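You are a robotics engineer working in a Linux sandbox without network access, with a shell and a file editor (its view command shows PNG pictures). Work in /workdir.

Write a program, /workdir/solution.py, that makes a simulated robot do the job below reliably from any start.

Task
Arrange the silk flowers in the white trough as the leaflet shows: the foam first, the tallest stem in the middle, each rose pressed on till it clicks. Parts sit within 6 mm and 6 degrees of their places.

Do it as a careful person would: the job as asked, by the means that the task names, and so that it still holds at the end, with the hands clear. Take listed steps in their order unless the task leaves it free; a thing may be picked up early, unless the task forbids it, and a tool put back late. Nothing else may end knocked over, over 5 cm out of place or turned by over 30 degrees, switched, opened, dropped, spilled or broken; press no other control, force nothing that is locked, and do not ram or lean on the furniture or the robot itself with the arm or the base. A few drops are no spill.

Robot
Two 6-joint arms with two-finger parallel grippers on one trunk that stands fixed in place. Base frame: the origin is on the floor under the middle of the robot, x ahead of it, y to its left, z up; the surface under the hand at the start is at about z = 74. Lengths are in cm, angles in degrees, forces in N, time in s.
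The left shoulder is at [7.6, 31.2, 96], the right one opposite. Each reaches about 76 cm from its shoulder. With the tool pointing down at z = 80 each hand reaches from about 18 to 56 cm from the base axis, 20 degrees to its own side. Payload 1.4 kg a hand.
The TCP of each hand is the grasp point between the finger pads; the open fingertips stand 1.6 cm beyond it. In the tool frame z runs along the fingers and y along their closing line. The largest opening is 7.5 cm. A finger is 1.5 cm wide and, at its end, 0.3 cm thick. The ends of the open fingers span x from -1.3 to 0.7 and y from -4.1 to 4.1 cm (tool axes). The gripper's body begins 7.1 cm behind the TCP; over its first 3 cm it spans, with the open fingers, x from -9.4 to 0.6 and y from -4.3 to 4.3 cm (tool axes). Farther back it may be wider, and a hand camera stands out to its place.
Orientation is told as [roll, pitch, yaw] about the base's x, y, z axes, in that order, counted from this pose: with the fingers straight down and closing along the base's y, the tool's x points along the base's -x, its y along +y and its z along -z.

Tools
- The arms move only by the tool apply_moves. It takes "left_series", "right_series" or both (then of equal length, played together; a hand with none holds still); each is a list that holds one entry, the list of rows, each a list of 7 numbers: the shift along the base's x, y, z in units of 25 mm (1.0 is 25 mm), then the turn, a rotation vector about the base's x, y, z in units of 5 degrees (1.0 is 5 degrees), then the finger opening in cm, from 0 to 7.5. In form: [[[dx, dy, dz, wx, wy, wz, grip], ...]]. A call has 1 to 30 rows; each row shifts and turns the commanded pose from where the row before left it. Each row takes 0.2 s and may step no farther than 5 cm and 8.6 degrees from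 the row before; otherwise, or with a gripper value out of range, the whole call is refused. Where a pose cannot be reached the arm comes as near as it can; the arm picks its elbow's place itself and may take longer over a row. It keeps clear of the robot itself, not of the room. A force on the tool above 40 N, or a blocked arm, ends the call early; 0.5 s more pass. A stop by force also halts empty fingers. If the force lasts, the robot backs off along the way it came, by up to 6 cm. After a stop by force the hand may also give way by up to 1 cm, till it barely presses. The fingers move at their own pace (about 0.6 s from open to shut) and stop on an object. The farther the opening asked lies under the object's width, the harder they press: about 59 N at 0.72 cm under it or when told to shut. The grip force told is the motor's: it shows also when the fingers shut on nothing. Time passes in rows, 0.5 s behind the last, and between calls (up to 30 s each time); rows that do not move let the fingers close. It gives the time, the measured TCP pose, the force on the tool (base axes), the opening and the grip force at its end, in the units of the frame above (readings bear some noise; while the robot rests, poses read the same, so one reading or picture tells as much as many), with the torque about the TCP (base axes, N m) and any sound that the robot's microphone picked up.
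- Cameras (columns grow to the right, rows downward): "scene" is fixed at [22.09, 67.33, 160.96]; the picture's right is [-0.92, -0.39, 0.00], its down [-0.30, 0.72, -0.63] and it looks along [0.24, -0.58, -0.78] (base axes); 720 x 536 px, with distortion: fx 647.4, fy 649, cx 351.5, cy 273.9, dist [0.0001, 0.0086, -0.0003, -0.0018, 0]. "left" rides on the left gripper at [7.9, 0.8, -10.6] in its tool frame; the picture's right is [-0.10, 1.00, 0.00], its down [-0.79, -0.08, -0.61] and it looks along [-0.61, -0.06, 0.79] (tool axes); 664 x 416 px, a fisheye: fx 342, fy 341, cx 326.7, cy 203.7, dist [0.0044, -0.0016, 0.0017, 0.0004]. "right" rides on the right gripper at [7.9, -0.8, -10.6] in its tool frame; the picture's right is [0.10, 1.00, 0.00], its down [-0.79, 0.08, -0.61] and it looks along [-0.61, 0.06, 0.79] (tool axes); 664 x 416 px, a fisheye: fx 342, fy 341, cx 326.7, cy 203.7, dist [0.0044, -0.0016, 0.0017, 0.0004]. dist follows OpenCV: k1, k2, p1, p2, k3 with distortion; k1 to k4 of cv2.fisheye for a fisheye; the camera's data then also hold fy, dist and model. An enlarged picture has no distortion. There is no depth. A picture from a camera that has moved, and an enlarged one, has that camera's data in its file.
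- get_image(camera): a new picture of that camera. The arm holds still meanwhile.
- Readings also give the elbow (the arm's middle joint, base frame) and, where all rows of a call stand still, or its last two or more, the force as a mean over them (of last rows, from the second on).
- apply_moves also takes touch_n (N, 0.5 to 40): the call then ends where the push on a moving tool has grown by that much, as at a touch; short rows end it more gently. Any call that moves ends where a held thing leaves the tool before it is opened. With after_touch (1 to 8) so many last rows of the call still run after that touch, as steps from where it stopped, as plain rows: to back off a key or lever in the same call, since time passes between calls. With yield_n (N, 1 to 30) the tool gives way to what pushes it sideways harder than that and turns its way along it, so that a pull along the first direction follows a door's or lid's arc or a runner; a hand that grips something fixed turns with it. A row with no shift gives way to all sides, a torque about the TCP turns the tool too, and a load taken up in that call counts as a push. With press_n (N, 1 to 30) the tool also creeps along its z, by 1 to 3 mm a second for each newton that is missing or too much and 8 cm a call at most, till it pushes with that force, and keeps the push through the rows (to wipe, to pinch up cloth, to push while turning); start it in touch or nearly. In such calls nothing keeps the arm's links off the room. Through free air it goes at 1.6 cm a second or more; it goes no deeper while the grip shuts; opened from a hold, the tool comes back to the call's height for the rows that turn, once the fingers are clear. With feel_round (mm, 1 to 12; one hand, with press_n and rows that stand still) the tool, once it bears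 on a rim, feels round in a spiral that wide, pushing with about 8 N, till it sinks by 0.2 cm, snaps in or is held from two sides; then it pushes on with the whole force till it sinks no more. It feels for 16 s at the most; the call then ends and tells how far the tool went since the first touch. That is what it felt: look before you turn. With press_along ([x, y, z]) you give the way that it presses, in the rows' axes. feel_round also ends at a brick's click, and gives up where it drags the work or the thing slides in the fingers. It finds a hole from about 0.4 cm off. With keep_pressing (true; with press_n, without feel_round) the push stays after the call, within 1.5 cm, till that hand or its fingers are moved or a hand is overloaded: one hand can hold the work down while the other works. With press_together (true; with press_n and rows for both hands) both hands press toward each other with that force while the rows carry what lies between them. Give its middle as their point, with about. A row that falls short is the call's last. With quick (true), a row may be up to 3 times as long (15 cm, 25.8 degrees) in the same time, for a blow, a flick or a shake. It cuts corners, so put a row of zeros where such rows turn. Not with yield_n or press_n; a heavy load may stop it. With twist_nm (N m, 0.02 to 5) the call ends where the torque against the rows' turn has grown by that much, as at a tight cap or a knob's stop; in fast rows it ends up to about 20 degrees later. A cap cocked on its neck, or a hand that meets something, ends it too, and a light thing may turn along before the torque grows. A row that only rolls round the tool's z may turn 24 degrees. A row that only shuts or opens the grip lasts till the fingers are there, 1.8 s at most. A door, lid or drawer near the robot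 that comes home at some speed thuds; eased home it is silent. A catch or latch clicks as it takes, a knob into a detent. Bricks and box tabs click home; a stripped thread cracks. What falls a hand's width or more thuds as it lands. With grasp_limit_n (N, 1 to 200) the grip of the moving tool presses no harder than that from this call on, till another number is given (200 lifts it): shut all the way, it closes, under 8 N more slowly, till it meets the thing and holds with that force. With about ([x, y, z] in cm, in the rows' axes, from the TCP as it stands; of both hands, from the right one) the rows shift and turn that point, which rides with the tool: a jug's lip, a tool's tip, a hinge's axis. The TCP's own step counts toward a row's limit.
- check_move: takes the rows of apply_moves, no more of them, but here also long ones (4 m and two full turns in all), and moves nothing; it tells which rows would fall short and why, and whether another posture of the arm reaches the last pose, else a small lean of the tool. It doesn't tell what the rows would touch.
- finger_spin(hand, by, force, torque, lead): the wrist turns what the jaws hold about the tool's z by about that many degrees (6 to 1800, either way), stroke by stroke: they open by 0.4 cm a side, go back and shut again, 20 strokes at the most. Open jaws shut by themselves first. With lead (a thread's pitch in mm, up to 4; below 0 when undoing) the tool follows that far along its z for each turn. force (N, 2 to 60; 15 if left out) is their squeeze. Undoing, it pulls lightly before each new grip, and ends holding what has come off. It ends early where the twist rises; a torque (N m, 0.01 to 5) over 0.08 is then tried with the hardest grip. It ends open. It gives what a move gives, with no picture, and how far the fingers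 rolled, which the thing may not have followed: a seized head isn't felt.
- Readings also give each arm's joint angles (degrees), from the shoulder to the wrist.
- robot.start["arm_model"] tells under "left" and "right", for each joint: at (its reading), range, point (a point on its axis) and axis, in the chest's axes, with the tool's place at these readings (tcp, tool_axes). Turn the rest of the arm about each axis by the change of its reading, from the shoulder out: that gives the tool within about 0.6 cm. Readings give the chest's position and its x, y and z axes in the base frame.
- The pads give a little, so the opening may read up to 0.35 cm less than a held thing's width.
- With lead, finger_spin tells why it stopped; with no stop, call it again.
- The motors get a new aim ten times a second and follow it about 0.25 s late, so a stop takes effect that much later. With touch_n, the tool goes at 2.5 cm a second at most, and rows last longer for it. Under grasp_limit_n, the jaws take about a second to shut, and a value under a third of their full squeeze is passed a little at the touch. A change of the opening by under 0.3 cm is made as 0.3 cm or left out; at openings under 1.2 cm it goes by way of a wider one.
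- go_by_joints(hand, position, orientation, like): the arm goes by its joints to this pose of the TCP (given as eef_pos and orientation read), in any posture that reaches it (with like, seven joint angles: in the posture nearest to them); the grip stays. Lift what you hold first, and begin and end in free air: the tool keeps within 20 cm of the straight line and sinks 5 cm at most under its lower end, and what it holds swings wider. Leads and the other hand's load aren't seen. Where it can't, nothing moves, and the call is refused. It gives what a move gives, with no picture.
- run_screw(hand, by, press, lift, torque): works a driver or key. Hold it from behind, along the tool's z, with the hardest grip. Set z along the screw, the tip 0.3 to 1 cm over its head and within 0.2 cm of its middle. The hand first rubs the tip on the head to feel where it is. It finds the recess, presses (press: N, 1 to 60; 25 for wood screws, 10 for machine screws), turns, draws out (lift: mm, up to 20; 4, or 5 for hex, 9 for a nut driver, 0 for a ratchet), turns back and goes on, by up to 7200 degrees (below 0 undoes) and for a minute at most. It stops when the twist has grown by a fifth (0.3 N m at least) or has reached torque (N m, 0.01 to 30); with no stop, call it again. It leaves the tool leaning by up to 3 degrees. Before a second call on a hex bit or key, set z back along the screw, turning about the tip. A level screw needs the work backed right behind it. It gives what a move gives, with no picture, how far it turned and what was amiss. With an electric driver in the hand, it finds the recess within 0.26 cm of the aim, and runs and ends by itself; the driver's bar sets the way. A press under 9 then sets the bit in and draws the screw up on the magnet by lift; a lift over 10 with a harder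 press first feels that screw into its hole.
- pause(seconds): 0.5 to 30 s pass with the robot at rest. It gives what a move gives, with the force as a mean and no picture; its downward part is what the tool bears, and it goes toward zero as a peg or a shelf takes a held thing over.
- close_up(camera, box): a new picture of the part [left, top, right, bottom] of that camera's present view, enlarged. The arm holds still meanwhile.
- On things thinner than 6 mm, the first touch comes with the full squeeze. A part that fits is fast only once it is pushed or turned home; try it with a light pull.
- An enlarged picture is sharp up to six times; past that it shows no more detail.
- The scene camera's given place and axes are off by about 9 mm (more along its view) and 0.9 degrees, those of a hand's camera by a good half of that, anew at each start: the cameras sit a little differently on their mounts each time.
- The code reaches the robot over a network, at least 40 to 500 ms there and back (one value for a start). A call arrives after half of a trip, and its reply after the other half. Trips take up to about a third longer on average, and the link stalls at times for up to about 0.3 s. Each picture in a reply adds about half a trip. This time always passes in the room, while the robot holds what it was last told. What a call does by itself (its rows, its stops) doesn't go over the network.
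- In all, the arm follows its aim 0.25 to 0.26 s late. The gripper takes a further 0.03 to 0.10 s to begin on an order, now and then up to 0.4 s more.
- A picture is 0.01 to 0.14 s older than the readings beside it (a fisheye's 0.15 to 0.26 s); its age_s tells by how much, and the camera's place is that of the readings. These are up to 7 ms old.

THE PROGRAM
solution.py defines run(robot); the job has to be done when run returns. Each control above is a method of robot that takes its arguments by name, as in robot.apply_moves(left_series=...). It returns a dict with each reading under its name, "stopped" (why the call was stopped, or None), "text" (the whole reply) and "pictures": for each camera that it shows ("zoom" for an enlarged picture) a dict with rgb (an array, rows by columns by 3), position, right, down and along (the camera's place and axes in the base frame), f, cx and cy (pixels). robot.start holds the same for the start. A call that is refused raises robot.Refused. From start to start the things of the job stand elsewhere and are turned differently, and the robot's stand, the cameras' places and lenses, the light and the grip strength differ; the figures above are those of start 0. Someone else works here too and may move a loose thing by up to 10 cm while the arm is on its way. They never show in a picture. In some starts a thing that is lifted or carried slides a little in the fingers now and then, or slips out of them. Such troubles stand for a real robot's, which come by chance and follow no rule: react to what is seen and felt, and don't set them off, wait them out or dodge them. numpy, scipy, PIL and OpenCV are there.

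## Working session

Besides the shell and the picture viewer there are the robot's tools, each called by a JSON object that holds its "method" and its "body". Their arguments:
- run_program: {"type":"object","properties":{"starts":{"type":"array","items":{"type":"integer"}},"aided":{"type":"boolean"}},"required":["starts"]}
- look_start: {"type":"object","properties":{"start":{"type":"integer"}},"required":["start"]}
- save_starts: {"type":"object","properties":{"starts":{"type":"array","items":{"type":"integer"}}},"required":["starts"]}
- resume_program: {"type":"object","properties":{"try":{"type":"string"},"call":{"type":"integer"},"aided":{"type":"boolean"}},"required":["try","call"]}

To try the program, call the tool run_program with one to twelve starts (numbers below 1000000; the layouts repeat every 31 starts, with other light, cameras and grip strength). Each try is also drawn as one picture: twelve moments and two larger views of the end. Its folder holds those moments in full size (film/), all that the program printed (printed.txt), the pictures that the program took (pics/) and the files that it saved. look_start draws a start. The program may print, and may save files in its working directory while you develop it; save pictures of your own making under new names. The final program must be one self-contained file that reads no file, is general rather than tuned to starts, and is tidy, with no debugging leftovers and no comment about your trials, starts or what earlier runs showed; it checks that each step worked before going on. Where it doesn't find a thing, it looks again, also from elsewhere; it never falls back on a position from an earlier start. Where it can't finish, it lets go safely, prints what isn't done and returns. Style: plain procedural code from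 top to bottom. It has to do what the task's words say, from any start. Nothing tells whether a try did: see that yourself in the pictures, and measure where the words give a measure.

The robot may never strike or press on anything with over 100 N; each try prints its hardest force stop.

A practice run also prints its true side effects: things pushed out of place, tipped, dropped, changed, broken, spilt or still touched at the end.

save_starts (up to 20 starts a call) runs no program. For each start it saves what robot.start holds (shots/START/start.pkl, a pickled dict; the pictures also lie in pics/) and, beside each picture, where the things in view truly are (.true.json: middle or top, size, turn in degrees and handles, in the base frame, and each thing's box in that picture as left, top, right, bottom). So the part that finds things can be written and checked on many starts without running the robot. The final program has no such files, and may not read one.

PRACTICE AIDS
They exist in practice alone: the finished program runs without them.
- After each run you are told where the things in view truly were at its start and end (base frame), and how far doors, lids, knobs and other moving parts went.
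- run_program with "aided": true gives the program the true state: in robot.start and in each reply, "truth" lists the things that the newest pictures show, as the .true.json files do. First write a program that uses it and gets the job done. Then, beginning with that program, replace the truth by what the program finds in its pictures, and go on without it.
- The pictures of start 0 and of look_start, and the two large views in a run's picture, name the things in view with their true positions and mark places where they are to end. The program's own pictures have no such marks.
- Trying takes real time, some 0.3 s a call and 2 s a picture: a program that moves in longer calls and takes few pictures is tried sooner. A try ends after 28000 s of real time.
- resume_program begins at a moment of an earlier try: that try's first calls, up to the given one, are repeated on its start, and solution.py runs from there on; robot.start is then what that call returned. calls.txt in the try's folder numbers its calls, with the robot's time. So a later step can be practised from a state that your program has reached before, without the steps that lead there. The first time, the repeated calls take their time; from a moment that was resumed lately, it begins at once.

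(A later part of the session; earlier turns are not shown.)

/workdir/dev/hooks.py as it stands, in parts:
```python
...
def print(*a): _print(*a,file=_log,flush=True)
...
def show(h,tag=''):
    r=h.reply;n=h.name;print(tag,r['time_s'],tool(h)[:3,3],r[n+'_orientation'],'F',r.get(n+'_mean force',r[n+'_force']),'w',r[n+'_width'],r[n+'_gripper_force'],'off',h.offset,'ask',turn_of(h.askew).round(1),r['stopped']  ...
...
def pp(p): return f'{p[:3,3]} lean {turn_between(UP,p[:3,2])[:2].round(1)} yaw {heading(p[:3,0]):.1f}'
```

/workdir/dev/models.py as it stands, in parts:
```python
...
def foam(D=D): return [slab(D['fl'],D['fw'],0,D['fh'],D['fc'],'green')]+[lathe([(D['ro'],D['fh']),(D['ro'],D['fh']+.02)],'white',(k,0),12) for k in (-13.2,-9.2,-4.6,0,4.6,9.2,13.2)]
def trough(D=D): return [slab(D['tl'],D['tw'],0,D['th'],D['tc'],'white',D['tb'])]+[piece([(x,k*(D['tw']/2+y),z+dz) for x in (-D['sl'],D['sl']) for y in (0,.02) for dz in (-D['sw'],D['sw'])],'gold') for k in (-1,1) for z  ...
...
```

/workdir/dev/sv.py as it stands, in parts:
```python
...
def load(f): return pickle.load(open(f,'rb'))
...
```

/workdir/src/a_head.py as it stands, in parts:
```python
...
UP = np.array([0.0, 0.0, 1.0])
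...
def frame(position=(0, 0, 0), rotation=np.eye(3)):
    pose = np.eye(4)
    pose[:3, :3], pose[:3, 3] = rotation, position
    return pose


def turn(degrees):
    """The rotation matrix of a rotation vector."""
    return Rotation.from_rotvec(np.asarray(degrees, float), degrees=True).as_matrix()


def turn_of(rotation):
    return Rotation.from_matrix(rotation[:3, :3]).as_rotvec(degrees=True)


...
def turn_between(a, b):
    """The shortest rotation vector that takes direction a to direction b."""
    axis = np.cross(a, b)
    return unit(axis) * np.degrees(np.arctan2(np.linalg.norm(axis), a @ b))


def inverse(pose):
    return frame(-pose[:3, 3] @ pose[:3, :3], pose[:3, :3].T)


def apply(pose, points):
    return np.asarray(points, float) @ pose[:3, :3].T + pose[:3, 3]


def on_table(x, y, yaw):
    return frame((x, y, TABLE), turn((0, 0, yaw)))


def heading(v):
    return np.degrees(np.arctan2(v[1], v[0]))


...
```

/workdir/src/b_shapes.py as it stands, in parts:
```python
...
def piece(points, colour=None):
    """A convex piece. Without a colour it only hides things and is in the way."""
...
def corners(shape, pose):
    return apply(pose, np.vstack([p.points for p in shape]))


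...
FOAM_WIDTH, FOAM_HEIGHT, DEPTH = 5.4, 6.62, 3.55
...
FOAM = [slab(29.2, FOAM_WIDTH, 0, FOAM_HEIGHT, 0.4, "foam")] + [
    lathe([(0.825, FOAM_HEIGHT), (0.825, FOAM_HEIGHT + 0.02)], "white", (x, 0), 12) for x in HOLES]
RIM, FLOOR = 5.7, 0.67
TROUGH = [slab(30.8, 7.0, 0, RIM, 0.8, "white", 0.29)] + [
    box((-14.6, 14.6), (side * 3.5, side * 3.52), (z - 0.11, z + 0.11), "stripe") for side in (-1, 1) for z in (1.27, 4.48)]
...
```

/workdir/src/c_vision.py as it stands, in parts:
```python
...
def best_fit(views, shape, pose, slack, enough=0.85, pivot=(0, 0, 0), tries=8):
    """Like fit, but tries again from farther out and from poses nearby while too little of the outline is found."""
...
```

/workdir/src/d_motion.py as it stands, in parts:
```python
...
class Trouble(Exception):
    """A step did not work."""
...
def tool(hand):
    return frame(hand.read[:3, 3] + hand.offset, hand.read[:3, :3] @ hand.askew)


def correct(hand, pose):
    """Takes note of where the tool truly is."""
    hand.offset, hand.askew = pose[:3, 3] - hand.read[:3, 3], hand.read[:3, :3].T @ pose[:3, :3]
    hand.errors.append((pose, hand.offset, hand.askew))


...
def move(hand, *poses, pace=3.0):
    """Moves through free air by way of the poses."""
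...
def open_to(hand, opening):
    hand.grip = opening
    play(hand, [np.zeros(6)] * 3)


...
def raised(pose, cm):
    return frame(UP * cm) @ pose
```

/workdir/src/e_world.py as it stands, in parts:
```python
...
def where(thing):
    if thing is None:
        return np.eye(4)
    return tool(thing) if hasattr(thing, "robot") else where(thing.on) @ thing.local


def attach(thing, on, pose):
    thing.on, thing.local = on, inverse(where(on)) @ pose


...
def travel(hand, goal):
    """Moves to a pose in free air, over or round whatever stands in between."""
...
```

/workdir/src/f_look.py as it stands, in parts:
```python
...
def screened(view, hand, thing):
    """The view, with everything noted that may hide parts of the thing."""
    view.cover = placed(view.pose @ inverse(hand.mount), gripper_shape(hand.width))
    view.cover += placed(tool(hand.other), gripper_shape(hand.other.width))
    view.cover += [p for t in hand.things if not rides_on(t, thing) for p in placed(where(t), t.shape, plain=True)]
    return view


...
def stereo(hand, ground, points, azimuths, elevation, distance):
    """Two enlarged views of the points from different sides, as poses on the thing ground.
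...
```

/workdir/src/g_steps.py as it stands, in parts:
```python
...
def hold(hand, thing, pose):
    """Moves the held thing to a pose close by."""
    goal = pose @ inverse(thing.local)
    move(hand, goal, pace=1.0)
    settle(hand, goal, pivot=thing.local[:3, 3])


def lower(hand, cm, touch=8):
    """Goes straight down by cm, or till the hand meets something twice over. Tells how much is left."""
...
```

```bash
cd /workdir; cat src/e_world.py src/f_look.py
```

```text
# ---------------------------------------------------------------- the things and the room between them

def make_thing(name, shape, local, on=None, grip=0.0):
    """A thing at the pose local on another thing, in a hand, or (on is None) in the base frame.
    grip is the height at which it is held."""
    ends = np.vstack([p.points[p.edges[:, :2]] for p in shape])
    cloud = np.vstack([np.linspace(a, b, int(np.linalg.norm(b - a) / 0.6) + 2) for a, b in ends])
    cloud = cloud[np.unique(np.round(cloud / 0.4), axis=0, return_index=True)[1]]
    return SimpleNamespace(name=name, shape=shape, cloud=cloud, local=local, on=on, doubt=None, grip=grip)


def where(thing):
    if thing is None:
        return np.eye(4)
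    return tool(thing) if hasattr(thing, "robot") else where(thing.on) @ thing.local


def attach(thing, on, pose):
    thing.on, thing.local = on, inverse(where(on)) @ pose


def rides_on(thing, carrier):
    return thing is carrier or (getattr(thing, "on", None) is not None and rides_on(thing.on, carrier))


def whole(thing, things):
    """A thing's shape with all that rides on it, which only hides parts of it."""
    shape = list(thing.shape)
    for part in things:
        if part.on is thing:
            shape += placed(part.local, whole(part, things), plain=True)
    return shape


def obstacles(hand, *ignored):
    """Points on everything that a hand has to keep clear of."""
    clouds = [apply(where(t), t.cloud) for t in hand.things
              if not any(rides_on(t, carrier) for carrier in (hand, *ignored))]
    other = make_thing("hand", gripper_shape(hand.other.width), np.eye(4))
    return np.vstack(clouds + [apply(tool(hand.other), other.cloud)])


def clearance(shape, pose, points):
    """How far a shape at a pose keeps from the points and the table, at least."""
    points = apply(inverse(pose), points)
    least = min(5.0, corners(shape, pose)[:, 2].min() - TABLE)
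    for p in shape:
        near = points[np.all((points > p.points.min(0) - least) & (points < p.points.max(0) + least), 1)]
        if len(near):
            least = min(least, (near @ p.planes[:, :3].T + p.planes[:, 3]).max(1).min())
    return least


def loaded(hand):
    """The hand's shape with what it holds."""
    return gripper_shape(hand.width) + [p for t in hand.things if t.on is hand for p in placed(t.local, t.shape)]


def path(start, end):
    poses = [start]
    for row in rows_between(start, end, 2.0):
        poses.append(frame(poses[-1][:3, 3] + row[:3], turn(row[3:]) @ poses[-1][:3, :3]))
    return poses


def travel(hand, goal):
    """Moves to a pose in free air, over or round whatever stands in between."""
    start, body, points = tool(hand), loaded(hand), obstacles(hand)
    wanted = min(3.0, clearance(body, start, points) - 0.2, clearance(body, goal, points) - 0.2)
    routes = []
    for rise, back in ((0, 0), (3, 0), (6, 0), (6, 6), (10, 0), (10, 8), (15, 0), (15, 8), (20, 0), (20, 10), (26, 6)):
        height = min(start[2, 3], goal[2, 3]) + rise
        a, b = (frame(-back * towards(outward(hand, p[:3, 3]))) @ raised(p, max(0, height - p[2, 3])) for p in (start, goal))
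        across = path(a, b)
        ends = min(clearance(body, p, points) for p in path(start, a) + path(b, goal)) - wanted
        middle = min(clearance(body, p, points) for p in across) - 2.5
        reach = min(reach_margin(hand, p) for p in across) / 10
        routes.append((min(ends, middle, reach), a, b))
        if routes[-1][0] >= 0:
            break
    _, a, b = max(routes, key=lambda route: route[0])
    recall(hand, goal)
    move(hand, a @ inverse(start) @ tool(hand), b, goal)
    if np.linalg.norm(tool(hand)[:3, 3] - goal[:3, 3]) > 1.2:
        move(hand, goal)


# ---------------------------------------------------------------- looking

def view_of(picture, pose, white):
    return SimpleNamespace(rgb=picture["rgb"].astype(np.float32) / white, pose=pose, f=picture["f"],
                           fy=picture.get("fy", picture["f"]), cx=picture["cx"], cy=picture["cy"],
                           dist=picture.get("dist"), model=picture.get("model"), cover=[])


def snap(hand, points=None, margin=18):
    """A picture from a hand's camera: the whole view, or enlarged round the points."""
    if points is None:
        picture = hand.robot.get_image(camera=hand.name)["pictures"][hand.name]
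    else:
        lens = view_of(hand.lens, tool(hand) @ hand.mount, hand.white)
        size = np.array(lens.rgb.shape[1::-1])
        pixels = np.clip(project(lens, np.asarray(points)), 0, size)
        half = np.clip((pixels.max(0) - pixels.min(0)).max() / 2 + margin, 45, 207)
        middle = np.clip((pixels.max(0) + pixels.min(0)) / 2, half, size - half)
        box = [int(c) for c in (*(middle - half), *(middle + half))]
        picture = hand.robot.close_up(camera=hand.name, box=box)["pictures"]["zoom"]
    hand.read = camera_pose(picture) @ inverse(hand.told_mount)
    return view_of(picture, tool(hand) @ hand.mount, hand.white)


def screened(view, hand, thing):
    """The view, with everything noted that may hide parts of the thing."""
    view.cover = placed(view.pose @ inverse(hand.mount), gripper_shape(hand.width))
    view.cover += placed(tool(hand.other), gripper_shape(hand.other.width))
    view.cover += [p for t in hand.things if not rides_on(t, thing) for p in placed(where(t), t.shape, plain=True)]
    return view


def calibrate(hand):
    """Finds how the camera sits on the hand, from the open fingertips against the far background."""
    tips = fingertips_shape(hand.width)
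    best = (0, None)
    for azimuth, tilt in ((15, 62), (35, 70), (0, 75)):
        move(hand, tool_pose(hand.base + (30, 0, 104), hand.side * azimuth, tilt))
        view = snap(hand, corners([p for p in tips if p.colour], tool(hand)), 25)
        pose, quality = best_fit([view], tips, tool(hand), (0.6, 0.6, 0.6, 0.1, 0.1, 0.6), 0.9)
        best = max(best, (quality, inverse(pose) @ view.pose), key=lambda b: b[0])
        if quality > 0.8:
            break
    if best[0] < 0.5:
        raise Trouble(f"the {hand.name} camera does not show the fingertips")
    hand.mount = best[1]


def anchor(hand, view, thing, pose):
    """A thing that stands on the table was seen at a pose. Shares the difference out between the
    thing's place and the hand's errors (a Kalman step), so that the hand and its view agree with it."""
    relative = inverse(tool(hand)) @ pose
    tcp, seen = hand.read[:3, 3], hand.read @ relative
    seen = turn_about(tcp, turn_between(seen[:3, 2], UP)) @ seen
    lever = np.r_[np.radians(np.cross(UP, seen[:3, 3] - tcp)[:2]), 1]
    noise = 3.0 ** 2 * np.outer(lever, lever) + np.diag([0.5, 0.5, 0.3]) ** 2
    state = np.r_[thing.local[:2, 3], heading(thing.local[:3, 0])]
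    news = np.r_[seen[:2, 3], heading(seen[:3, 0])] - state
    news[2] = (news[2] + 180) % 360 - 180
    if thing.doubt is None or news @ np.linalg.solve(thing.doubt + noise, news) > 16:
        thing.doubt = np.eye(3) * 1e4
    gain = thing.doubt @ np.linalg.inv(thing.doubt + noise)
    thing.doubt = thing.doubt - gain @ thing.doubt + np.diag([0.1, 0.1, 0.3]) ** 2
    x, y, yaw = state + gain @ news
    thing.local = frame((x, y, thing.local[2, 3]), turn((0, 0, yaw)))
    correct(hand, thing.local @ inverse(relative))
    view.pose = tool(hand) @ hand.mount


def sight(hand, thing, reach=6.0, swing=15.0):
    """Looks for a thing on the table from where the hand is. Gives the view, or None if it isn't seen."""
    shape, slack = whole(thing, hand.things), (2, 2, 2, 5, 5, 5)
    view = screened(snap(hand), hand, thing)
    pose, quality = best_fit([view], shape, thing.local, slack, tries=0)
    if quality < 0.8:
        guess, _ = search(view, shape, thing.local, reach, swing)
        pose, quality = max((pose, quality), best_fit([view], shape, guess, slack, 0.7, tries=4), key=lambda r: r[1])
    if quality < 0.55 or np.linalg.norm(turn_between(pose[:3, 2], UP)) > 12:
        return None
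    anchor(hand, view, thing, pose)
    return view


def close_look(hand, thing, points, margin=18):
    """An enlarged view of the points, with the hand anchored on a thing in it; None if that isn't seen."""
    view = screened(snap(hand, points, margin), hand, thing)
    pose, quality = best_fit([view], whole(thing, hand.things), thing.local, (1, 1, 1, 2, 2, 2), 0.8, tries=3)
    if quality < 0.75:
        return None
    anchor(hand, view, thing, pose)
    return view


def view_pose(hand, point, azimuth, elevation, distance, lift=16):
    """The tool pose from which the camera sees a point, lift degrees clear of the fingertips."""
    pose = tool_pose((0, 0, 0), azimuth, 52.4 + lift - elevation)
    sight_line = towards(azimuth) * np.cos(np.radians(elevation)) - UP * np.sin(np.radians(elevation))
    return frame(point - sight_line * distance - apply(pose, hand.told_mount[:3, 3])) @ pose


def lookout(hand, points, azimuth, elevation, distance, swings=(0, -8, 8, -16, 16)):
    """A free pose near the wished one from which the hand's camera sees the points."""
    middle = (points.max(0) + points.min(0)) / 2
    body, near = loaded(hand), obstacles(hand)
    other = placed(tool(hand.other), gripper_shape(hand.other.width))
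    lens = view_of(hand.lens, np.eye(4), hand.white)
    wishes = [(abs(a) / 8 + abs(e) / 8 + abs(d) / 4, a, e, d)
              for a in swings for e in (0, -8, 8, 16, -16) for d in (0, 4, -4, 8, 13)]
    found = []
    for cost, a, e, d in sorted(wishes):
        if found and cost > min(f[0] for f in found):
            break
        pose = view_pose(hand, middle, azimuth + a, elevation + e, distance + d)
        if reach_margin(hand, pose) < 5 or clearance(body, pose, near) < 3:
            continue
        lens.pose = pose @ hand.mount
        seen = in_picture(lens, project(lens, points), 15) & ~blocked(other + placed(pose, body), lens.pose[:3, 3], points)
        found.append((cost + 12 * (1 - seen.mean()), pose))
    if not found:
        raise Trouble(f"the {hand.name} hand finds no place to look from")
    return min(found, key=lambda f: f[0])[1]


def locate(hand, thing):
    """Finds a thing on the table near its last known place, from one lookout after another."""
    for swing, elevation, distance, reach in ((0, 50, 34, 9), (0, 62, 40, 15), (25, 55, 40, 15), (-25, 55, 40, 15)):
        points = apply(thing.local, thing.cloud[::20])
        travel(hand, lookout(hand, points, outward(hand, thing.local[:3, 3]) + swing, elevation, distance))
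        if sight(hand, thing, reach, 37.5):
            return
    raise Trouble(f"the {thing.name} is not to be seen")


def stereo(hand, ground, points, azimuths, elevation, distance):
    """Two enlarged views of the points from different sides, as poses on the thing ground.
    The hand starts at the nearer lookout."""
    local = apply(inverse(ground.local), points)
    facing = heading(tool(hand)[:3, 1]) - 90
    views = []
    for azimuth in sorted(azimuths, key=lambda a: abs(a - facing)):
        travel(hand, lookout(hand, apply(ground.local, local), azimuth, elevation, distance))
        view = close_look(hand, ground, apply(ground.local, local))
        if view is None and sight(hand, ground, 12):
            view = close_look(hand, ground, apply(ground.local, local))
        if view is None:
            raise Trouble(f"the {ground.name} is not where it was")
        views.append((view, inverse(ground.local) @ view.pose))
    for view, relative in views:
        view.pose = ground.local @ relative
    return [view for view, _ in views]
```

```bash
cd /workdir; cat src/g_steps.py; cat dev/hooks.py dev/build.py dev/sv.py dev/x2.py dev/x3.py
```

```text
# ---------------------------------------------------------------- the steps

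def make_things():
    """The things of the job, at the places where the search for them begins."""
    trough = make_thing("trough", TROUGH, on_table(49, 4, -90))
    foam = make_thing("foam", FOAM, on_table(37, 1, -90))
    stem_stand = make_thing("stem stand", STEM_STAND, on_table(50, 37, -90))
    rose_stand = make_thing("rose stand", ROSE_STAND, on_table(50, -29, -90))
    kinds = [("tall stem", 17.9), ("medium stem", 14.3), ("medium stem", 14.3), ("short stem", 10.7), ("short stem", 10.7)]
    shapes = [(name, stem_shape(length), length - 1.5) for name, length in kinds] + [("leaf sprig", SPRIG, 11.0)] * 2
    stems = [make_thing(name, shape, frame((*at, SEAT)), stem_stand, grip) for (name, shape, grip), at in zip(shapes, TUBES)]
    roses = [make_thing(colour + " rose", rose_shape(colour), frame((*at, SEAT)), rose_stand, 2.7)
             for colour, at in zip(("pink", "blue", "white", "blue", "white"), CUPS)]
    return trough, foam, stem_stand, rose_stand, stems, roses


def park(hand):
    travel(hand, tool_pose(hand.base + (26, 0, 106), 0, 35))


def hold(hand, thing, pose):
    """Moves the held thing to a pose close by."""
    goal = pose @ inverse(thing.local)
    move(hand, goal, pace=1.0)
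    settle(hand, goal, pivot=thing.local[:3, 3])


def lower(hand, cm, touch=8):
    """Goes straight down by cm, or till the hand meets something twice over. Tells how much is left."""
    goal = raised(tool(hand), -cm)
    for _ in range(8):
        before = tool(hand)[2, 3]
        stopped = play(hand, rows_between(tool(hand), goal, 0.4), touch_n=touch)
        left = tool(hand)[2, 3] - goal[2, 3]
        if left < 0.15 or (stopped and before - tool(hand)[2, 3] < 0.1 and _):
            break
    return left


def take_foam(hand, foam, trough):
    locate(hand, foam)
    grasps = [tool_pose((0, 0, FOAM_HEIGHT + 0.4), 0, tilt) for tilt in range(20, 50, 5)]
    grasp = max(grasps, key=lambda g: min(12, *(reach_margin(hand, raised(t.local, z) @ g) for t in (foam, trough) for z in (0, 9))))
    open_to(hand, 7.5)
    travel(hand, raised(foam.local, 3.5) @ grasp)
    if not sight(hand, foam):
        raise Trouble("the foam is not where it was")
    move(hand, raised(foam.local, 2) @ grasp, foam.local @ grasp, pace=1.0)
    settle(hand, foam.local @ grasp, 0.15)
    shut(hand, 15)
    if not 3.0 < hand.width < FOAM_WIDTH:
        raise Trouble("the foam is not in the hand")
    attach(foam, hand, foam.local)
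    move(hand, raised(tool(hand), 8), pace=1.5)


def put_foam(hand, foam, trough):
    eye = hand.other
    squashed = [piece(p.points * (1, hand.width / FOAM_WIDTH, 1), p.colour) for p in FOAM]
    travel(hand, raised(trough.local, RIM + 1.5) @ inverse(foam.local))
    for _ in range(5):
        points = np.r_[corners(TROUGH[:1], trough.local), corners(FOAM[:1], where(foam))][::7]
        views = [screened(view, eye, foam) for view in stereo(eye, trough, points, (15, 45), 35, 40)]
        pose, quality = best_fit(views, squashed, where(foam), (1.5, 1.5, 1.5, 4, 6, 4), 0.8)
        if quality < 0.6:
            raise Trouble("the foam is not seen over the trough")
        correct(hand, pose @ inverse(foam.local))
        off = inverse(trough.local) @ pose
        print('foam off', pp(off))
        hold(hand, foam, raised(trough.local, RIM + 0.7))
        if np.all(np.abs(off[:2, 3]) < (0.15, 0.3)) and np.linalg.norm(turn_of(off)) < 1.5:
            break
    left = lower(hand, where(foam)[2, 3] - TABLE - FLOOR)
    show(hand, 'down %.2f' % left)
    open_to(hand, 7.0)
    attach(foam, trough, raised(trough.local, FLOOR))
    move(hand, raised(tool(hand), 6))
    views = [screened(view, eye, foam) for view in stereo(eye, trough, points, (15, 45), 45, 38)]
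    pose, quality = best_fit(views, FOAM, where(foam), (0.5, 0.5, 0.5, 2, 2, 2), 0.8)
    print('foam in', pp(inverse(trough.local) @ pose))
    attach(foam, None, raised(on_table(*pose[:2, 3], heading(pose[:3, 0])), FLOOR))
    foam.doubt = trough.doubt
    attach(trough, foam, trough.local)


def ease(hand, poses, opening, points):
    """How easily the hand takes up the poses: the least of its clearance (cm) and its reach."""
    body = gripper_shape(opening)
    reach = min(reach_margin(hand, pose) for pose in poses) / 8
    return min(reach, 1.5) if reach < 0 else min(reach, 1.5, *(clearance(body, pose, points) for pose in poses))


def best_azimuth(hand, point, tilt, rise, opening, points):
    """The azimuth from which the hand best gets at a point, backs off it and lifts from it; with its merit."""
    options = []
    for swing in range(-60, 61, 10):
        azimuth = outward(hand, point) + swing
        pose = tool_pose(point, azimuth, tilt)
        poses = [pose, pose @ frame((0, 0, -2.5)), pose @ BACK_OFF, raised(pose, rise / 2), raised(pose, rise)]
        options.append((ease(hand, poses, opening, points) - abs(swing) / 100, azimuth))
    return max(options)


BACK_OFF = frame((0, 0, -5))


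def plan_grasp(hand, thing, goal, tilts, openings):
    """The azimuth and tilt at which to take an upright thing, so that it can be set down at the goal."""
    points = obstacles(hand, thing)
    options = []
    for k, tilt in enumerate(tilts):
        here, azimuth = best_azimuth(hand, apply(where(thing), (0, 0, thing.grip)), tilt, 4.5, openings[0], points)
        there, _ = best_azimuth(hand, apply(goal, (0, 0, thing.grip)), tilt, 6.5, openings[1], points)
        options.append((min(here, there) + 0.1 * (here + there) - 0.05 * k, azimuth, tilt))
    print('plan', thing.name, np.round(max(options), 2))
    return max(options)[1:]


def grasp_on(thing, azimuth, tilt):
    """The tool pose on a thing, square to its axis."""
    pose = where(thing)
    return frame(pose[:3, 3], turn(turn_between(UP, pose[:3, 2]))) @ tool_pose((0, 0, thing.grip), azimuth, tilt)


def along(thing, *heights):
    return apply(where(thing), [(0, 0, z) for z in heights])


def fit_upright(views, hand, thing, slack, enough=0.85):
    """Fits a round thing in a hand's views; slack is sideways (cm), lengthways (cm) and lean (degrees)."""
    views = [screened(view, hand, thing) for view in views]
    side, length, lean = slack
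    return best_fit(views, whole(thing, hand.things), where(thing), (side, side, length, lean, lean, 0.01), enough, (0, 0, thing.grip))


def take_stem(hand, stem, goal):
    stand = stem.on
    locate(hand, stand)
    azimuth, tilt = plan_grasp(hand, stem, goal, (35, 40, 30, 45, 50, 55), (3.4, 2.4))
    open_to(hand, 3.4)
    travel(hand, grasp_on(stem, azimuth, tilt) @ BACK_OFF)
    pose, quality = fit_upright([snap(hand, along(stem, stem.grip + 2, stem.grip - 7))], hand, stem, (0.6, 0.5, 2))
    if quality < 0.6:
        raise Trouble(f"the {stem.name} is not where it was")
    attach(stem, stand, pose)
    print(pp(stem.local))
    grasp = grasp_on(stem, azimuth, tilt)
    move(hand, grasp @ frame((0, 0, -2.5)), grasp, pace=1.0)
    settle(hand, grasp, 0.15)
    shut(hand, 200)
    show(hand, 'shut')
    attach(stem, hand, where(stem))
    move(hand, raised(tool(hand), 4.5), pace=1.0)
    return tilt


def put_stem(hand, stem, foam, hole, tilt):
    eye = hand.other
    mouth = (hole, 0, FOAM_HEIGHT)
    _, azimuth = best_azimuth(hand, apply(foam.local, mouth) + UP * (stem.grip - DEPTH), tilt, 6.5, 2.4, obstacles(hand))
    travel(hand, tool_pose(apply(foam.local, mouth) + UP * (stem.grip + 2.5), azimuth, tilt))
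    rings = [(x, 0, FOAM_HEIGHT) for x in HOLES if abs(x - hole) < 9]
    for _ in range(5):
        views = stereo(eye, foam, np.r_[along(stem, 0, 3, 6, stem.grip), apply(foam.local, rings)], (25, 60), 28, 34)
        pose, quality = fit_upright(views, eye, stem, (1.2, 1.0, 4))
        if quality < 0.6:
            raise Trouble(f"the {stem.name} is not seen over the foam")
        correct(hand, pose @ inverse(stem.local))
        off, lean = pose[:3, 3] - apply(foam.local, mouth), turn_between(pose[:3, 2], UP)
        print('stem off', off, lean)
        hold(hand, stem, frame(apply(foam.local, mouth) + UP * 0.6, turn(lean) @ pose[:3, :3]))
        if np.linalg.norm(off[:2]) < 0.25 and np.linalg.norm(lean) < 1.5:
            break
    left = lower(hand, where(stem)[2, 3] - apply(foam.local, mouth)[2] + DEPTH - 0.1)
    show(hand, 'down %.2f' % left)
    open_to(hand, 2.4)
    attach(stem, foam, frame(apply(foam.local, mouth) - UP * DEPTH, where(stem)[:3, :3]))
    move(hand, tool(hand) @ BACK_OFF, pace=1.5)
    views = stereo(eye, foam, np.r_[along(stem, 4, 7, stem.grip + 2), apply(foam.local, rings)], (25, 60), 28, 34)
    pose, quality = fit_upright(views, eye, stem, (0.5, 0.7, 3))
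    attach(stem, foam, pose)
    print('in foam', pp(stem.local))


def take_rose(hand, rose, goal):
    stand = rose.on
    locate(hand, stand)
    azimuth, tilt = plan_grasp(hand, rose, goal, (35, 40, 30, 45, 50, 55), (5.4, 5.0))
    open_to(hand, 5.4)
    travel(hand, grasp_on(rose, azimuth, tilt) @ BACK_OFF)
    if not sight(hand, stand):
        raise Trouble("the rose stand is not where it was")
    grasp = grasp_on(rose, azimuth, tilt)
    move(hand, grasp @ frame((0, 0, -3.5)), grasp, pace=1.0)
    settle(hand, grasp, 0.15)
    shut(hand, 200)
    show(hand, 'shut')
    attach(rose, hand, where(rose))
    move(hand, raised(tool(hand), 5), pace=1.0)
    return tilt


import pickle as _pk, os as _os, time as _time
np.set_printoptions(precision=2,suppress=True,linewidth=200)
_N=[0]
_log=open('log.txt','w');_print=print
def print(*a): _print(*a,file=_log,flush=True)
_snap=snap
def snap(hand,*a,**k):
    v=_snap(hand,*a,**k);_N[0]+=1;v.n=_N[0];v.tool=tool(hand);v.read=hand.read;v.hand=hand.name;v.white=hand.white;v.joints=hand.reply[hand.name+'_joint angles'];v.width=hand.width
    d=dict(vars(v));d['rgb']=cv2.imencode('.webp',np.clip(v.rgb*hand.white+.5,0,255).astype(np.uint8),[cv2.IMWRITE_WEBP_QUALITY,101])[1]
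    _pk.dump(d,open(f'v{v.n:03d}.pkl','wb'));return v
_best_fit=best_fit
def best_fit(views,shape,pose,slack,*a,**k):
    t=_time.time();r=_best_fit(views,shape,pose,slack,*a,**k)
    ns=[v.n for v in views if hasattr(v,'n')];d=inverse(pose)@r[0]
    _pk.dump(dict(ns=ns,poses=[v.pose for v in views],hands=[v.cover for v in views],shape=shape,guess=pose,slack=slack,pose=r[0],q=r[1],a=a,k=k),open(f'f{_N[0]:03d}_{len([f for f in _os.listdir(".") if f.startswith("f%03d_"%_N[0])])}.pkl','wb'))
    print('   fit',ns,len(shape),shape[0].colour,'q %.2f'%r[1],r[0][:3,3],'moved',d[:3,3],turn_of(d).round(1),'%.1fs'%(_time.time()-t))
    return r
def show(h,tag=''):
    r=h.reply;n=h.name;print(tag,r['time_s'],tool(h)[:3,3],r[n+'_orientation'],'F',r.get(n+'_mean force',r[n+'_force']),'w',r[n+'_width'],r[n+'_gripper_force'],'off',h.offset,'ask',turn_of(h.askew).round(1),r['stopped'] or '',[l for l in r['text'].split('\n') if 'sound' in l.lower() or 'click' in l.lower()] or '')
class Counted:
    def __init__(s,robot,n=0): s.r=robot;s.n=n;s.start=robot.start;s.Refused=robot.Refused
    def __getattr__(s,name):
        f=getattr(s.r,name)
        def g(**k):
            r=f(**k);s.n+=1
            if r.get('stopped') or r.get('sound') or 'sound' in r['text']: print('   !! call',s.n,name,'stopped:',r.get('stopped'),'| sound:',r.get('sound'),[l for l in r['text'].split('\n') if 'sound' in l])
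            return r
        return g
def checkpoint(tag,L,*state):
    robot=L.robot;L.robot=L.other.robot=None
    _pk.dump((robot.n,_N[0],L,state),open(f'cp_{tag}.pkl','wb'));L.robot=L.other.robot=robot;print('== checkpoint',tag,'call',robot.n,'t',L.reply['time_s'])
def restore(run,tag,robot):
    import glob
    n,_N[0],L,state=_pk.load(open(glob.glob(f'/workdir/runs/{run}*/cp_{tag}.pkl')[0],'rb'));L.robot=L.other.robot=Counted(robot,n);return (L,L.other,*state)
def pp(p): return f'{p[:3,3]} lean {turn_between(UP,p[:3,2])[:2].round(1)} yaw {heading(p[:3,0]):.1f}'
import glob,sys
src=''.join(open(f).read() for f in sorted(glob.glob('/workdir/src/[a-z]_*.py')))
if len(sys.argv)>1:
    src+='\n\n'+open('/workdir/dev/hooks.py').read()
    if sys.argv[1]!='-': src+='\n\n'+open(sys.argv[1]).read()
open('/workdir/solution.py','w').write(src.rstrip()+'\n')
import sys,pickle,glob,time,os
for _f in sorted(glob.glob('/workdir/src/[a-z]_*.py')): exec(compile(open(_f).read(),_f,'exec'))
np.set_printoptions(precision=2,suppress=True,linewidth=200)
def load(f): return pickle.load(open(f,'rb'))
def rundir(r): return sorted(glob.glob(f'/workdir/runs/{r}*'))[-1]
def getv(r,n):
    v=SimpleNamespace(**load(f'{rundir(r)}/v{n:03d}.pkl'));v.rgb=cv2.imdecode(v.rgb,1).astype(np.float32)/v.white;return v
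def getf(r,name):
    f=SimpleNamespace(**load(f'{rundir(r)}/f{name}.pkl'));f.views=[getv(r,n) for n in f.ns]
    for v,p,h in zip(f.views,f.poses,f.hands): v.pose=p;v.cover=h
    return f
def overlay(v,shapes,sc=1,im=None):
    if im is None: im=cv2.resize(np.clip(v.rgb[:,:,::-1]*1.15,0,255).astype(np.uint8),None,fx=sc,fy=sc,interpolation=cv2.INTER_CUBIC)
    for sh in shapes:
        e=find_edges(v,sh,4)
        for u,s,c in zip(project(v,e.points),e.shift,e.clear):
            cv2.circle(im,tuple(int(round(x*16)) for x in (u+.5)*sc-.5),20,(0,255,255) if c>.5 and abs(s)<2 else (0,0,255),-1,cv2.LINE_AA,4)
    return im
def montage(ims,n,out='/workdir/tmp/a.png',sc=1,labels=None):
    ims=[cv2.resize(i,None,fx=sc,fy=sc,interpolation=cv2.INTER_AREA) if sc!=1 else i for i in ims]
    H=max(i.shape[0] for i in ims);W=max(i.shape[1] for i in ims)
    M=np.zeros(((len(ims)+n-1)//n*H,n*W,3),np.uint8)
    for k,i in enumerate(ims):
        M[k//n*H:k//n*H+i.shape[0],k%n*W:k%n*W+i.shape[1]]=i
        if labels: cv2.putText(M,str(labels[k]),(k%n*W+3,k//n*H+14),0,.45,(255,0,255),1)
    cv2.imwrite(out,M)
def shown(r,n):
    v=getv(r,n);sh={}
    for f in sorted(glob.glob(f'{rundir(r)}/f[0-9]*.pkl')):
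        if not 0<=int(os.path.basename(f)[1:4])-n<8: continue
        f=load(f)
        if n in f['ns']:
            i=f['ns'].index(n);key=(len(f['shape']),f['shape'][0].colour)
            if key not in sh or f['q']>sh[key][0]['q']: sh[key]=(f,i)
    im=np.clip(v.rgb[:,:,::-1]*1.15,0,255).astype(np.uint8)
    for f,i in sh.values():
        v.pose=f['poses'][i];v.cover=f['hands'][i];im=overlay(v,[placed(f['pose'],f['shape'])],im=im)
    return im[::-1,::-1].copy()
if __name__=='__main__':
    ns=[int(a) for a in sys.argv[4:]]
    montage([shown(sys.argv[1],n) for n in ns],int(sys.argv[2]),sc=float(sys.argv[3]),labels=ns)
def run(robot):
    robot=Counted(robot)
    trough,foam,stem_stand,rose_stand,stems,roses=S=make_things()
    things=[trough,foam,stem_stand,rose_stand,*stems,*roses]
    L,R=make_hand(robot,'left',things),make_hand(robot,'right',things);L.other=R;R.other=L
    for h in (L,R): calibrate(h)
    for h,t in ((L,stem_stand),(R,rose_stand),(R,trough)):
        locate(h,t);print(t.name,pp(t.local))
    park(R)
    take_foam(L,foam,trough)
    put_foam(L,foam,trough)
    for stem,hole in zip(stems[:5],(0,4.6,-4.6,9.2,-9.2)):
        checkpoint(f'stem{hole}',L,S)
        tilt=take_stem(L,stem,foam.local@frame((hole,0,FOAM_HEIGHT-DEPTH)));put_stem(L,stem,foam,hole,tilt)
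    checkpoint('stems',L,S)
    park(L)
    tilt=take_rose(R,roses[1],where(stems[3])@frame((0,0,stems[3].grip+.6)))
    checkpoint('rose',L,S,tilt)
def run(robot):
    robot=Counted(robot)
    trough,foam,stem_stand,rose_stand,stems,roses=S=make_things()
    things=[trough,foam,stem_stand,rose_stand,*stems,*roses]
    L,R=make_hand(robot,'left',things),make_hand(robot,'right',things);L.other=R;R.other=L
    for h in (L,R): calibrate(h)
    for h,t in ((L,stem_stand),(R,rose_stand),(R,trough)):
        locate(h,t);print(t.name,pp(t.local))
    park(R)
    take_foam(L,foam,trough)
    hand,eye=L,R
    squashed = [piece(p.points * (1, hand.width / FOAM_WIDTH, 1), p.colour) for p in FOAM]
    travel(hand, raised(trough.local, RIM + 1.5) @ inverse(foam.local))
    def meas():
        points = np.r_[corners(TROUGH[:1], trough.local), corners(FOAM[:1], where(foam))][::7]
        views = [screened(view, eye, foam) for view in stereo(eye, trough, points, (15, 45), 35, 40)]
        pose, quality = best_fit(views, squashed, where(foam), (1.5, 1.5, 1.5, 4, 6, 4), 0.8)
        print('believed',pp(inverse(trough.local)@where(foam)),'\nmeasured',pp(inverse(trough.local)@pose));return pose
    for k in range(3):
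        correct(hand, meas() @ inverse(foam.local))
        hold(hand, foam, raised(trough.local, RIM + 0.7));show(L)
    checkpoint('aligned',L,S)
    for k in range(5):
        play(L,[(0,0,-.25,0,0,0)]*2,touch_n=8);show(L);meas()
```

View /workdir/start0/pics/000_scene.png

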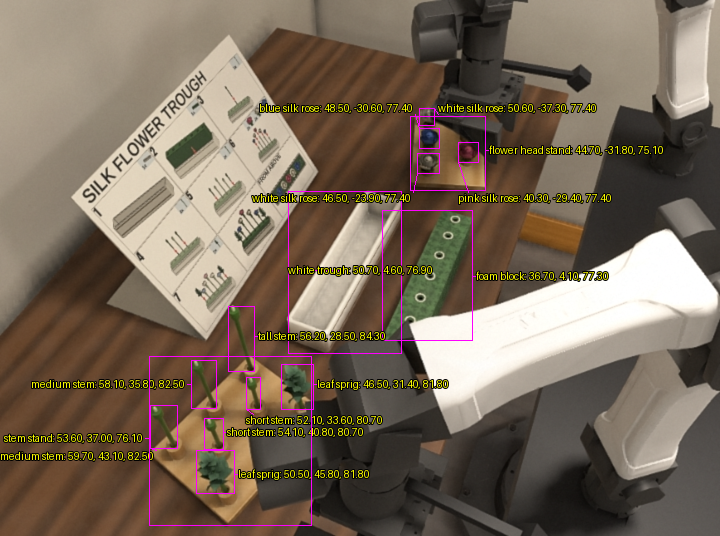

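```bash
cd /workdir; cat runs/016_start10/log.txt | grep -v '   fit' | head -60; ls runs/016_start10 | head -20; cat runs/014_start10/log.txt | grep -v '   fit' | tail -30; python3 - <<'E'
import json,glob
for s in range(0,21):
    d=json.load(open(glob.glob(f'shots/{s}/pics/*scene.true.json')[0]))
    if s==0: print(json.dumps(d)[:1500])
E
```

```text
stem stand [51.38 36.58 74.  ] lean [0. 0.] yaw -93.8
rose stand [ 50.23 -27.39  74.  ] lean [0. 0.] yaw -115.6
trough [49.38  5.33 74.  ] lean [0. 0.] yaw -87.3
believed [-0.02  0.04  7.67] lean [ 0.8 -0.1] yaw 1.0 
measured [-0.84 -0.35  7.47] lean [1.1 0. ] yaw 2.3
 55.1 [49.64  5.07 87.67] [-1.6, -24.8, -89.5] F [2.1, -0.4, -0.9] w 3.66 10.9 off [-0.49  0.77  0.07] ask [-2.4 -0.8 -0.4]  
believed [0.19 0.2  6.75] lean [ 0.5 -0.2] yaw -0.3 
measured [-0.03  0.33  6.67] lean [ 0.4 -0. ] yaw 0.1
 65.4 [49.48  5.25 87.34] [-2.0, -24.7, -89.4] F [5.1, -1.9, -0.7] w 3.66 10.8 off [-0.34  0.97 -0.01] ask [-2.4 -0.6 -0.8]  
believed [-0.02 -0.08  6.39] lean [-0.1  0.1] yaw -0.1 
measured [-0.02 -0.05  6.4 ] lean [-0.2  0.1] yaw -0.1
 71.5 [49.51  5.26 87.31] [-2.0, -24.7, -89.4] F [0.5, -0.2, -1.7] w 3.66 11.1 off [-0.3   0.97 -0.  ] ask [-2.2 -0.6 -0.8]  
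== checkpoint aligned call 46 t 71.5
 72.6 [49.49  5.23 87.  ] [-2.0, -24.7, -89.5] F [3.0, -1.1, 0.2] w 3.66 10.7 off [-0.3   0.97 -0.  ] ask [-2.2 -0.6 -0.8]  
believed [ 0.02 -0.12  6.04] lean [-0.3  0.1] yaw -0.1 
measured [-0.02 -0.1   6.04] lean [0.2 0.1] yaw -0.1
 78.8 [49.49  5.28 86.56] [-2.0, -24.7, -89.4] F [0.8, -0.2, -0.1] w 3.66 10.8 off [-0.3   0.97 -0.  ] ask [-2.2 -0.6 -0.8]  
believed [ 0.01 -0.1   5.64] lean [-0.2  0.1] yaw -0.1 
measured [-0.   -0.11  5.63] lean [-0.2  0. ] yaw -0.1
 84.6 [49.45  5.26 86.1 ] [-1.9, -24.8, -89.5] F [2.0, -1.5, -0.7] w 3.66 10.5 off [-0.3   0.97 -0.  ] ask [-2.2 -0.6 -0.8]  
believed [ 0.02 -0.15  5.17] lean [-0.2  0.1] yaw -0.1 
measured [ 0.   -0.14  5.17] lean [-0.  -0.1] yaw -0.2
 90.4 [49.63  5.32 85.83] [-1.7, -24.9, -89.5] F [-2.8, 1.0, 0.1] w 3.66 10.7 off [-0.3   0.97 -0.  ] ask [-2.2 -0.6 -0.8]  
believed [0.08 0.04 4.96] lean [ 0.1 -0.1] yaw -0.1 
measured [0.1  0.03 4.98] lean [ 0.4 -0.2] yaw -0.2
 96.2 [49.5   5.22 85.37] [-1.8, -24.8, -89.5] F [-2.2, 1.1, -1.3] w 3.66 10.5 off [-0.3   0.97 -0.  ] ask [-2.2 -0.6 -0.8]  
believed [ 0.06 -0.05  4.48] lean [-0. -0.] yaw -0.0 
measured [ 0.04 -0.07  4.51] lean [ 0.1 -0.1] yaw -0.1
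calls.txt
cp_aligned.pkl
f001_0.pkl
f002_0.pkl
f003_0.pkl
f004_0.pkl
f004_1.pkl
f005_0.pkl
f005_1.pkl
f006_0.pkl
f006_1.pkl
f007_0.pkl
f008_0.pkl
f009_0.pkl
f009_1.pkl
f010_0.pkl
f011_0.pkl
f011_1.pkl
f012_0.pkl
f013_0.pkl
== checkpoint foam call 50 t 77.2
plan tall stem [ 1.8  -1.34 35.  ]
[7.71 5.48 0.91] lean [0.8 0. ] yaw 0.0
 91.9 [54.96 28.65 92.9 ] [-0.1, -33.3, -1.4] F [-0.6, 0.2, 0.2] w 3.37 0.1 off [ 0.03 -0.01  0.22] ask [ 0.1 -2.4  0. ]  
[7.66 5.46 0.73] lean [-0.2  0.1] yaw 0.0
 100.6 [56.47 28.59 91.34] [0.4, -32.8, -1.4] F [1.6, -1.0, 0.6] w 3.37 0.0 off [ 0.03 -0.01  0.22] ask [ 0.1 -2.4  0. ]  
shut 103.8 [56.47 28.62 91.46] [0.3, -32.8, -1.3] F [-0.16, -0.07, 0.16] w 1.22 58.1 off [ 0.03 -0.01  0.22] ask [ 0.1 -2.4  0. ]  
up 105.6 [56.44 28.65 95.75] [0.3, -32.6, -1.3] F [0.7, 0.4, -0.8] w 1.22 58.6 off [ 0.03 -0.01  0.22] ask [ 0.1 -2.4  0. ]  
over 109.8 [ 49.54   5.47 100.66] [-0.2, -33.2, -29.5] F [1.0, -0.2, 1.2] w 1.22 57.7 off [ 0.   -0.    0.31] ask [-0.2 -2.1  0.1]  
== checkpoint over call 69 t 109.8
stem off [-1.3   1.55  3.25] [48.19  7.07 84.34] lean [2.9 0.6] yaw -122.1
 114.8 [ 48.44   6.21 100.89] [-0.2, -33.2, -29.5] F [0.8, -0.39, 0.4] w 1.22 57.8 off [-1.09  0.75  0.56] ask [-1.4 -0.6  0.9]  
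stem off [-0.08  0.01  0.56] [49.42  5.61 81.65] lean [0.1 0. ] yaw -122.0
 128.0 [49.52  5.55 98.23] [-3.0, -35.0, -27.9] F [-0.5, 0.22, -0.57] w 1.22 58.1 off [-1.11  0.76  0.53] ask [-1.5 -0.6  1. ]  
stem off [0.03 0.16 0.59] [49.53  5.81 81.67] lean [-0.2  0.1] yaw -122.0
 139.5 [49.66  5.84 98.25] [-3.1, -35.1, -27.8] F [0.25, 0.42, -0.04] w 1.22 58.6 off [-1.01  1.02  0.54] ask [-1.4 -0.6  0.8]  
== checkpoint aligned call 96 t 142.3
down 144.0 [49.65  5.63 97.32] [-2.7, -35.1, -28.2] F [-0.5, -0.6, -0.3] w 1.22 58.1 off [-1.01  1.02  0.54] ask [-1.4 -0.6  0.8]  
[ 0.07  0.04 -0.34] [49.57  5.69 80.74] lean [ 0.1 -0. ] yaw -122.1
down 145.7 [49.56  5.57 96.33] [-2.7, -35.1, -28.2] F [1.0, -0.3, 1.1] w 1.22 58.4 off [-1.01  1.02  0.54] ask [-1.4 -0.6  0.8]  
[-0.02 -0.02 -1.33] [49.48  5.63 79.75] lean [ 0.1 -0. ] yaw -122.1
down 147.4 [49.59  5.53 95.47] [-2.7, -35.3, -28.2] F [1.0, -0.8, 0.4] w 1.22 57.7 off [-1.01  1.02  0.54] ask [-1.4 -0.6  0.8]  
[ 0.06 -0.09 -2.19] [49.56  5.56 78.89] lean [ 0.  -0.2] yaw -122.1
down 149.0 [49.57  5.56 94.36] [-2.7, -35.3, -28.2] F [1.2, -0.5, 0.0] w 1.22 57.9 off [-1.01  1.02  0.54] ask [-1.4 -0.6  0.8]  
[ 0.04 -0.06 -3.3 ] [49.54  5.59 77.78] lean [ 0.  -0.2] yaw -122.1
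   !! call 101 apply_moves stopped: stopped in row 5 (left hand): the force on the tool changed by as much as was asked; the commanded pose now lies on the row's line, as far along as the tool got | sound: None []
down 150.9 [49.65  5.56 94.08] [-2.8, -35.8, -28.1] F [1.6, -0.3, 1.6] w 1.22 57.9 off [-1.01  1.02  0.54] ask [-1.4 -0.6  0.8] stopped in row 5 (left hand): the force on the tool changed by as much as was asked; the commanded pose now lies on the row's line, as far along as the tool got 
[ 0.24 -0.15 -3.58] [49.74  5.5  77.5 ] lean [-0.3 -0.6] yaw -122.1
in foam [ 0.02 -0.04  2.95] lean [-1.3 -1.2] yaw -32.7
== checkpoint stem call 107 t 158.5
{"time_s": 0.0, "things": [{"name": "white trough", "centre": [50.7, 4.6, 76.9], "size": [30.8, 7.0, 5.8], "yaw": -91.0, "tilt": 0, "foot_top_z": [74.0, 79.7], "box": [288, 191, 401, 353]}, {"name": "foam block", "centre": [36.7, 4.1, 77.3], "size": [29.2, 5.4, 6.6], "yaw": -90.0, "tilt": 0, "foot_top_z": [74.0, 80.6], "box": [382, 210, 472, 340]}, {"name": "short stem", "centre": [54.1, 40.8, 80.7], "size": [1.4, 1.4, 10.7], "yaw": -105.0, "tilt": 0, "foot_top_z": [75.3, 86.0], "box": [204, 418, 223, 449]}, {"name": "medium stem", "centre": [59.7, 43.1, 82.5], "size": [1.4, 1.4, 14.3], "yaw": -106.0, "tilt": 2, "foot_top_z": [75.3, 89.6], "box": [150, 405, 177, 448]}, {"name": "tall stem", "centre": [56.2, 28.5, 84.3], "size": [1.4, 1.4, 17.9], "yaw": -106.0, "tilt": 2, "foot_top_z": [75.3, 93.2], "box": [228, 306, 254, 371]}, {"name": "medium stem", "centre": [58.1, 35.8, 82.5], "size": [1.4, 1.4, 14.3], "yaw": -106.0, "tilt": 2, "foot_top_z": [75.3, 89.6], "box": [191, 360, 216, 408]}, {"name": "short stem", "centre": [52.1, 33.6, 80.7], "size": [1.4, 1.4, 10.7], "yaw": -105.0, "tilt": 0, "foot_top_z": [75.3, 86.0], "box":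 [246, 377, 260, 409]}, {"name": "leaf sprig", "centre": [50.5, 45.8, 81.8], "size": [3.2, 3.0, 12.8], "yaw": -105.0, "tilt": 2, "foot_top_z": [75.3, 88.2], "box": [196, 450, 234, 493]}, {"name": "leaf sprig", "centre": [46.5, 31.4, 81.8], "size": [3.2, 3.0, 12.8], "yaw": -105.0, "tilt": 2, "foot_top_z": [75.3, 88.2], "box": [281, 364, 313, 409]}, {"name"
```

```bash
cd /workdir; python3 - <<'E'
s=open('src/g_steps.py').read()
a=s.index('def lower(');b=s.index('def take_foam')
s=s[:a]+'''def lower(hand, thing, pose, step=0.5):
    """Takes the held thing straight down to a pose in short steps, each aimed anew. Tells how far above it it stopped."""
    goal = pose @ inverse(thing.local)
    left, behind = tool(hand)[2, 3] - goal[2, 3], 0.0
    while left > 0.1 and behind < 0.9:
        wanted = max(0.0, left - step)
        move(hand, raised(goal, wanted), pace=0.3)
        left = tool(hand)[2, 3] - goal[2, 3]
        behind = max(0.0, behind + left - wanted - 0.05)
        show(hand, 'lower %.2f %.2f' % (left, behind))
    return left


'''+s[b:]
a=s.index('def put_foam(');b=s.index('def ease')
s=s[:a]+'''def measure_foam(eye, foam, trough, width, elevation):
    """The foam's pose as the free hand's camera sees it against the trough, or None."""
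    shape = [piece(p.points * (1, width / FOAM_WIDTH, 1), p.colour) for p in FOAM]
    points = np.r_[corners(TROUGH[:1], trough.local), corners(FOAM[:1], where(foam))][::7]
    views = [screened(view, eye, foam) for view in stereo(eye, trough, points, (15, 45), elevation, 40)]
    pose, quality = best_fit(views, shape, where(foam), (1.5, 1.5, 1.5, 4, 6, 4), 0.8)
    print('foam off', pp(inverse(trough.local) @ pose))
    return pose if quality > 0.6 else None


def put_foam(hand, foam, trough):
    eye = hand.other
    travel(hand, raised(trough.local, RIM + 1.5) @ inverse(foam.local))
    for _ in range(5):
        pose = measure_foam(eye, foam, trough, hand.width, 35)
        if pose is None:
            raise Trouble("the foam is not seen over the trough")
        correct(hand, pose @ inverse(foam.local))
        off = inverse(trough.local) @ pose
        hold(hand, foam, raised(trough.local, RIM + 0.7))
        if np.all(np.abs(off[:2, 3]) < (0.15, 0.3)) and np.linalg.norm(turn_of(off)) < 1.5:
            break
    lower(hand, foam, raised(trough.local, RIM - 1.5))
    pose = measure_foam(eye, foam, trough, hand.width, 35)
    lower(hand, foam, raised(trough.local, FLOOR), 0.8)
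    open_to(hand, 7.0)
    attach(foam, trough, raised(trough.local, FLOOR))
    move(hand, raised(tool(hand), 6))
    pose = measure_foam(eye, foam, trough, FOAM_WIDTH, 45)
    attach(foam, None, raised(on_table(*pose[:2, 3], heading(pose[:3, 0])), FLOOR))
    foam.doubt = trough.doubt
    attach(trough, foam, trough.local)


'''+s[b:]
s=s.replace('''    left = lower(hand, where(stem)[2, 3] - apply(foam.local, mouth)[2] + DEPTH - 0.1)
    show(hand, 'down %.2f' % left)
''','''    upright = turn(turn_between(where(stem)[:3, 2], UP)) @ where(stem)[:3, :3]
    lower(hand, stem, frame(apply(foam.local, mouth) - UP * (DEPTH - 0.15), upright), 0.8)
''')
open('src/g_steps.py','w').write(s)
E
python3 dev/build.py dev/x2.py
```

```text
(no output)
```

{"method": "run_program", "body": {"starts": [10]}}

```text
start 10: the program crashed; ended at 129 s after 81 calls; force stops 0; side effects: sf stem2 is still touched; picture: runs/017_start10/film.png
truly, at the start (base frame, cm): white trough middle [49.7, 4.1, 76.9], turned -90.0 degrees; foam block middle [36.7, 4.1, 77.3], turned -90.0 degrees; short stem middle [51.0, 40.5, 80.7], turned -94.0 degrees; medium stem middle [56.0, 43.9, 82.5], turned -94.0 degrees; tall stem middle [55.4, 28.8, 84.3], turned -94.0 degrees; medium stem middle [55.9, 36.3, 82.5], turned -94.0 degrees; short stem middle [50.5, 33.0, 80.7], turned -94.0 degrees; leaf sprig middle [46.4, 44.7, 81.8], turned -94.0 degrees; leaf sprig middle [45.4, 29.7, 81.8], turned -94.0 degrees; blue silk rose middle [45.4, -29.3, 77.4], turned -118.0 degrees; white silk rose middle [50.4, -35.9, 77.4], turned -118.0 degrees; pink silk rose middle [48.6, -23.1, 77.4], turned -118.0 degrees; white silk rose middle [56.9, -23.6, 77.4], turned -118.0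 degrees; blue silk rose middle [53.6, -29.7, 77.4], turned -118.0 degrees; flower head stand middle [50.1, -27.9, 75.1], turned -118.0 degrees; stem stand middle [51.2, 36.7, 76.1], turned -94.0 degrees
truly, at the end (base frame, cm): white trough middle [49.7, 4.1, 76.9], turned -90.0 degrees; foam block middle [49.8, 4.0, 80.5], turned -90.0 degrees; short stem middle [51.0, 40.5, 80.7], turned -94.0 degrees; medium stem middle [56.0, 43.9, 82.5], turned -94.0 degrees; tall stem middle [50.0, 5.5, 93.1], turned -131.0 degrees; medium stem middle [55.9, 36.3, 82.5], turned -94.0 degrees; short stem middle [50.4, 33.0, 80.7], turned -94.0 degrees; leaf sprig middle [46.4, 44.7, 81.8], turned -94.0 degrees; leaf sprig middle [45.3, 29.7, 81.8], turned -94.0 degrees; blue silk rose middle [45.4, -29.3, 77.4], turned -118.0 degrees; white silk rose middle [50.4, -35.9, 77.4], turned -118.0 degrees; pink silk rose middle [48.6, -23.1, 77.4], turned -118.0 degrees; white silk rose middle [56.9, -23.6, 77.4], turned -118.0 degrees; blue silk rose middle [53.6, -29.7, 77.4], turned -118.0 degrees; leaflet middle [76.1, 4.1, 87.3], turned -90.0 degrees; flower head stand middle [50.1, -27.9, 75.1], turned -118.0 degrees
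Traceback (most recent call last):
  File "solution.py", line 1039, in run
    tilt=take_stem(L,stem,foam.local@frame((hole,0,FOAM_HEIGHT-DEPTH)));put_stem(L,stem,foam,hole,tilt)
                                                                        ~~~~~~~~^^^^^^^^^^^^^^^^^^^^^^^
  File "solution.py", line 948, in put_stem
    views = stereo(eye, foam, np.r_[along(stem, 0, 3, 6, stem.grip), apply(foam.local, rings)], (25, 60), 28, 34)
  File "solution.py", line 772, in stereo
    raise Trouble(f"the {ground.name} is not where it was")
<run_path>.Trouble: the foam is not where it was
```

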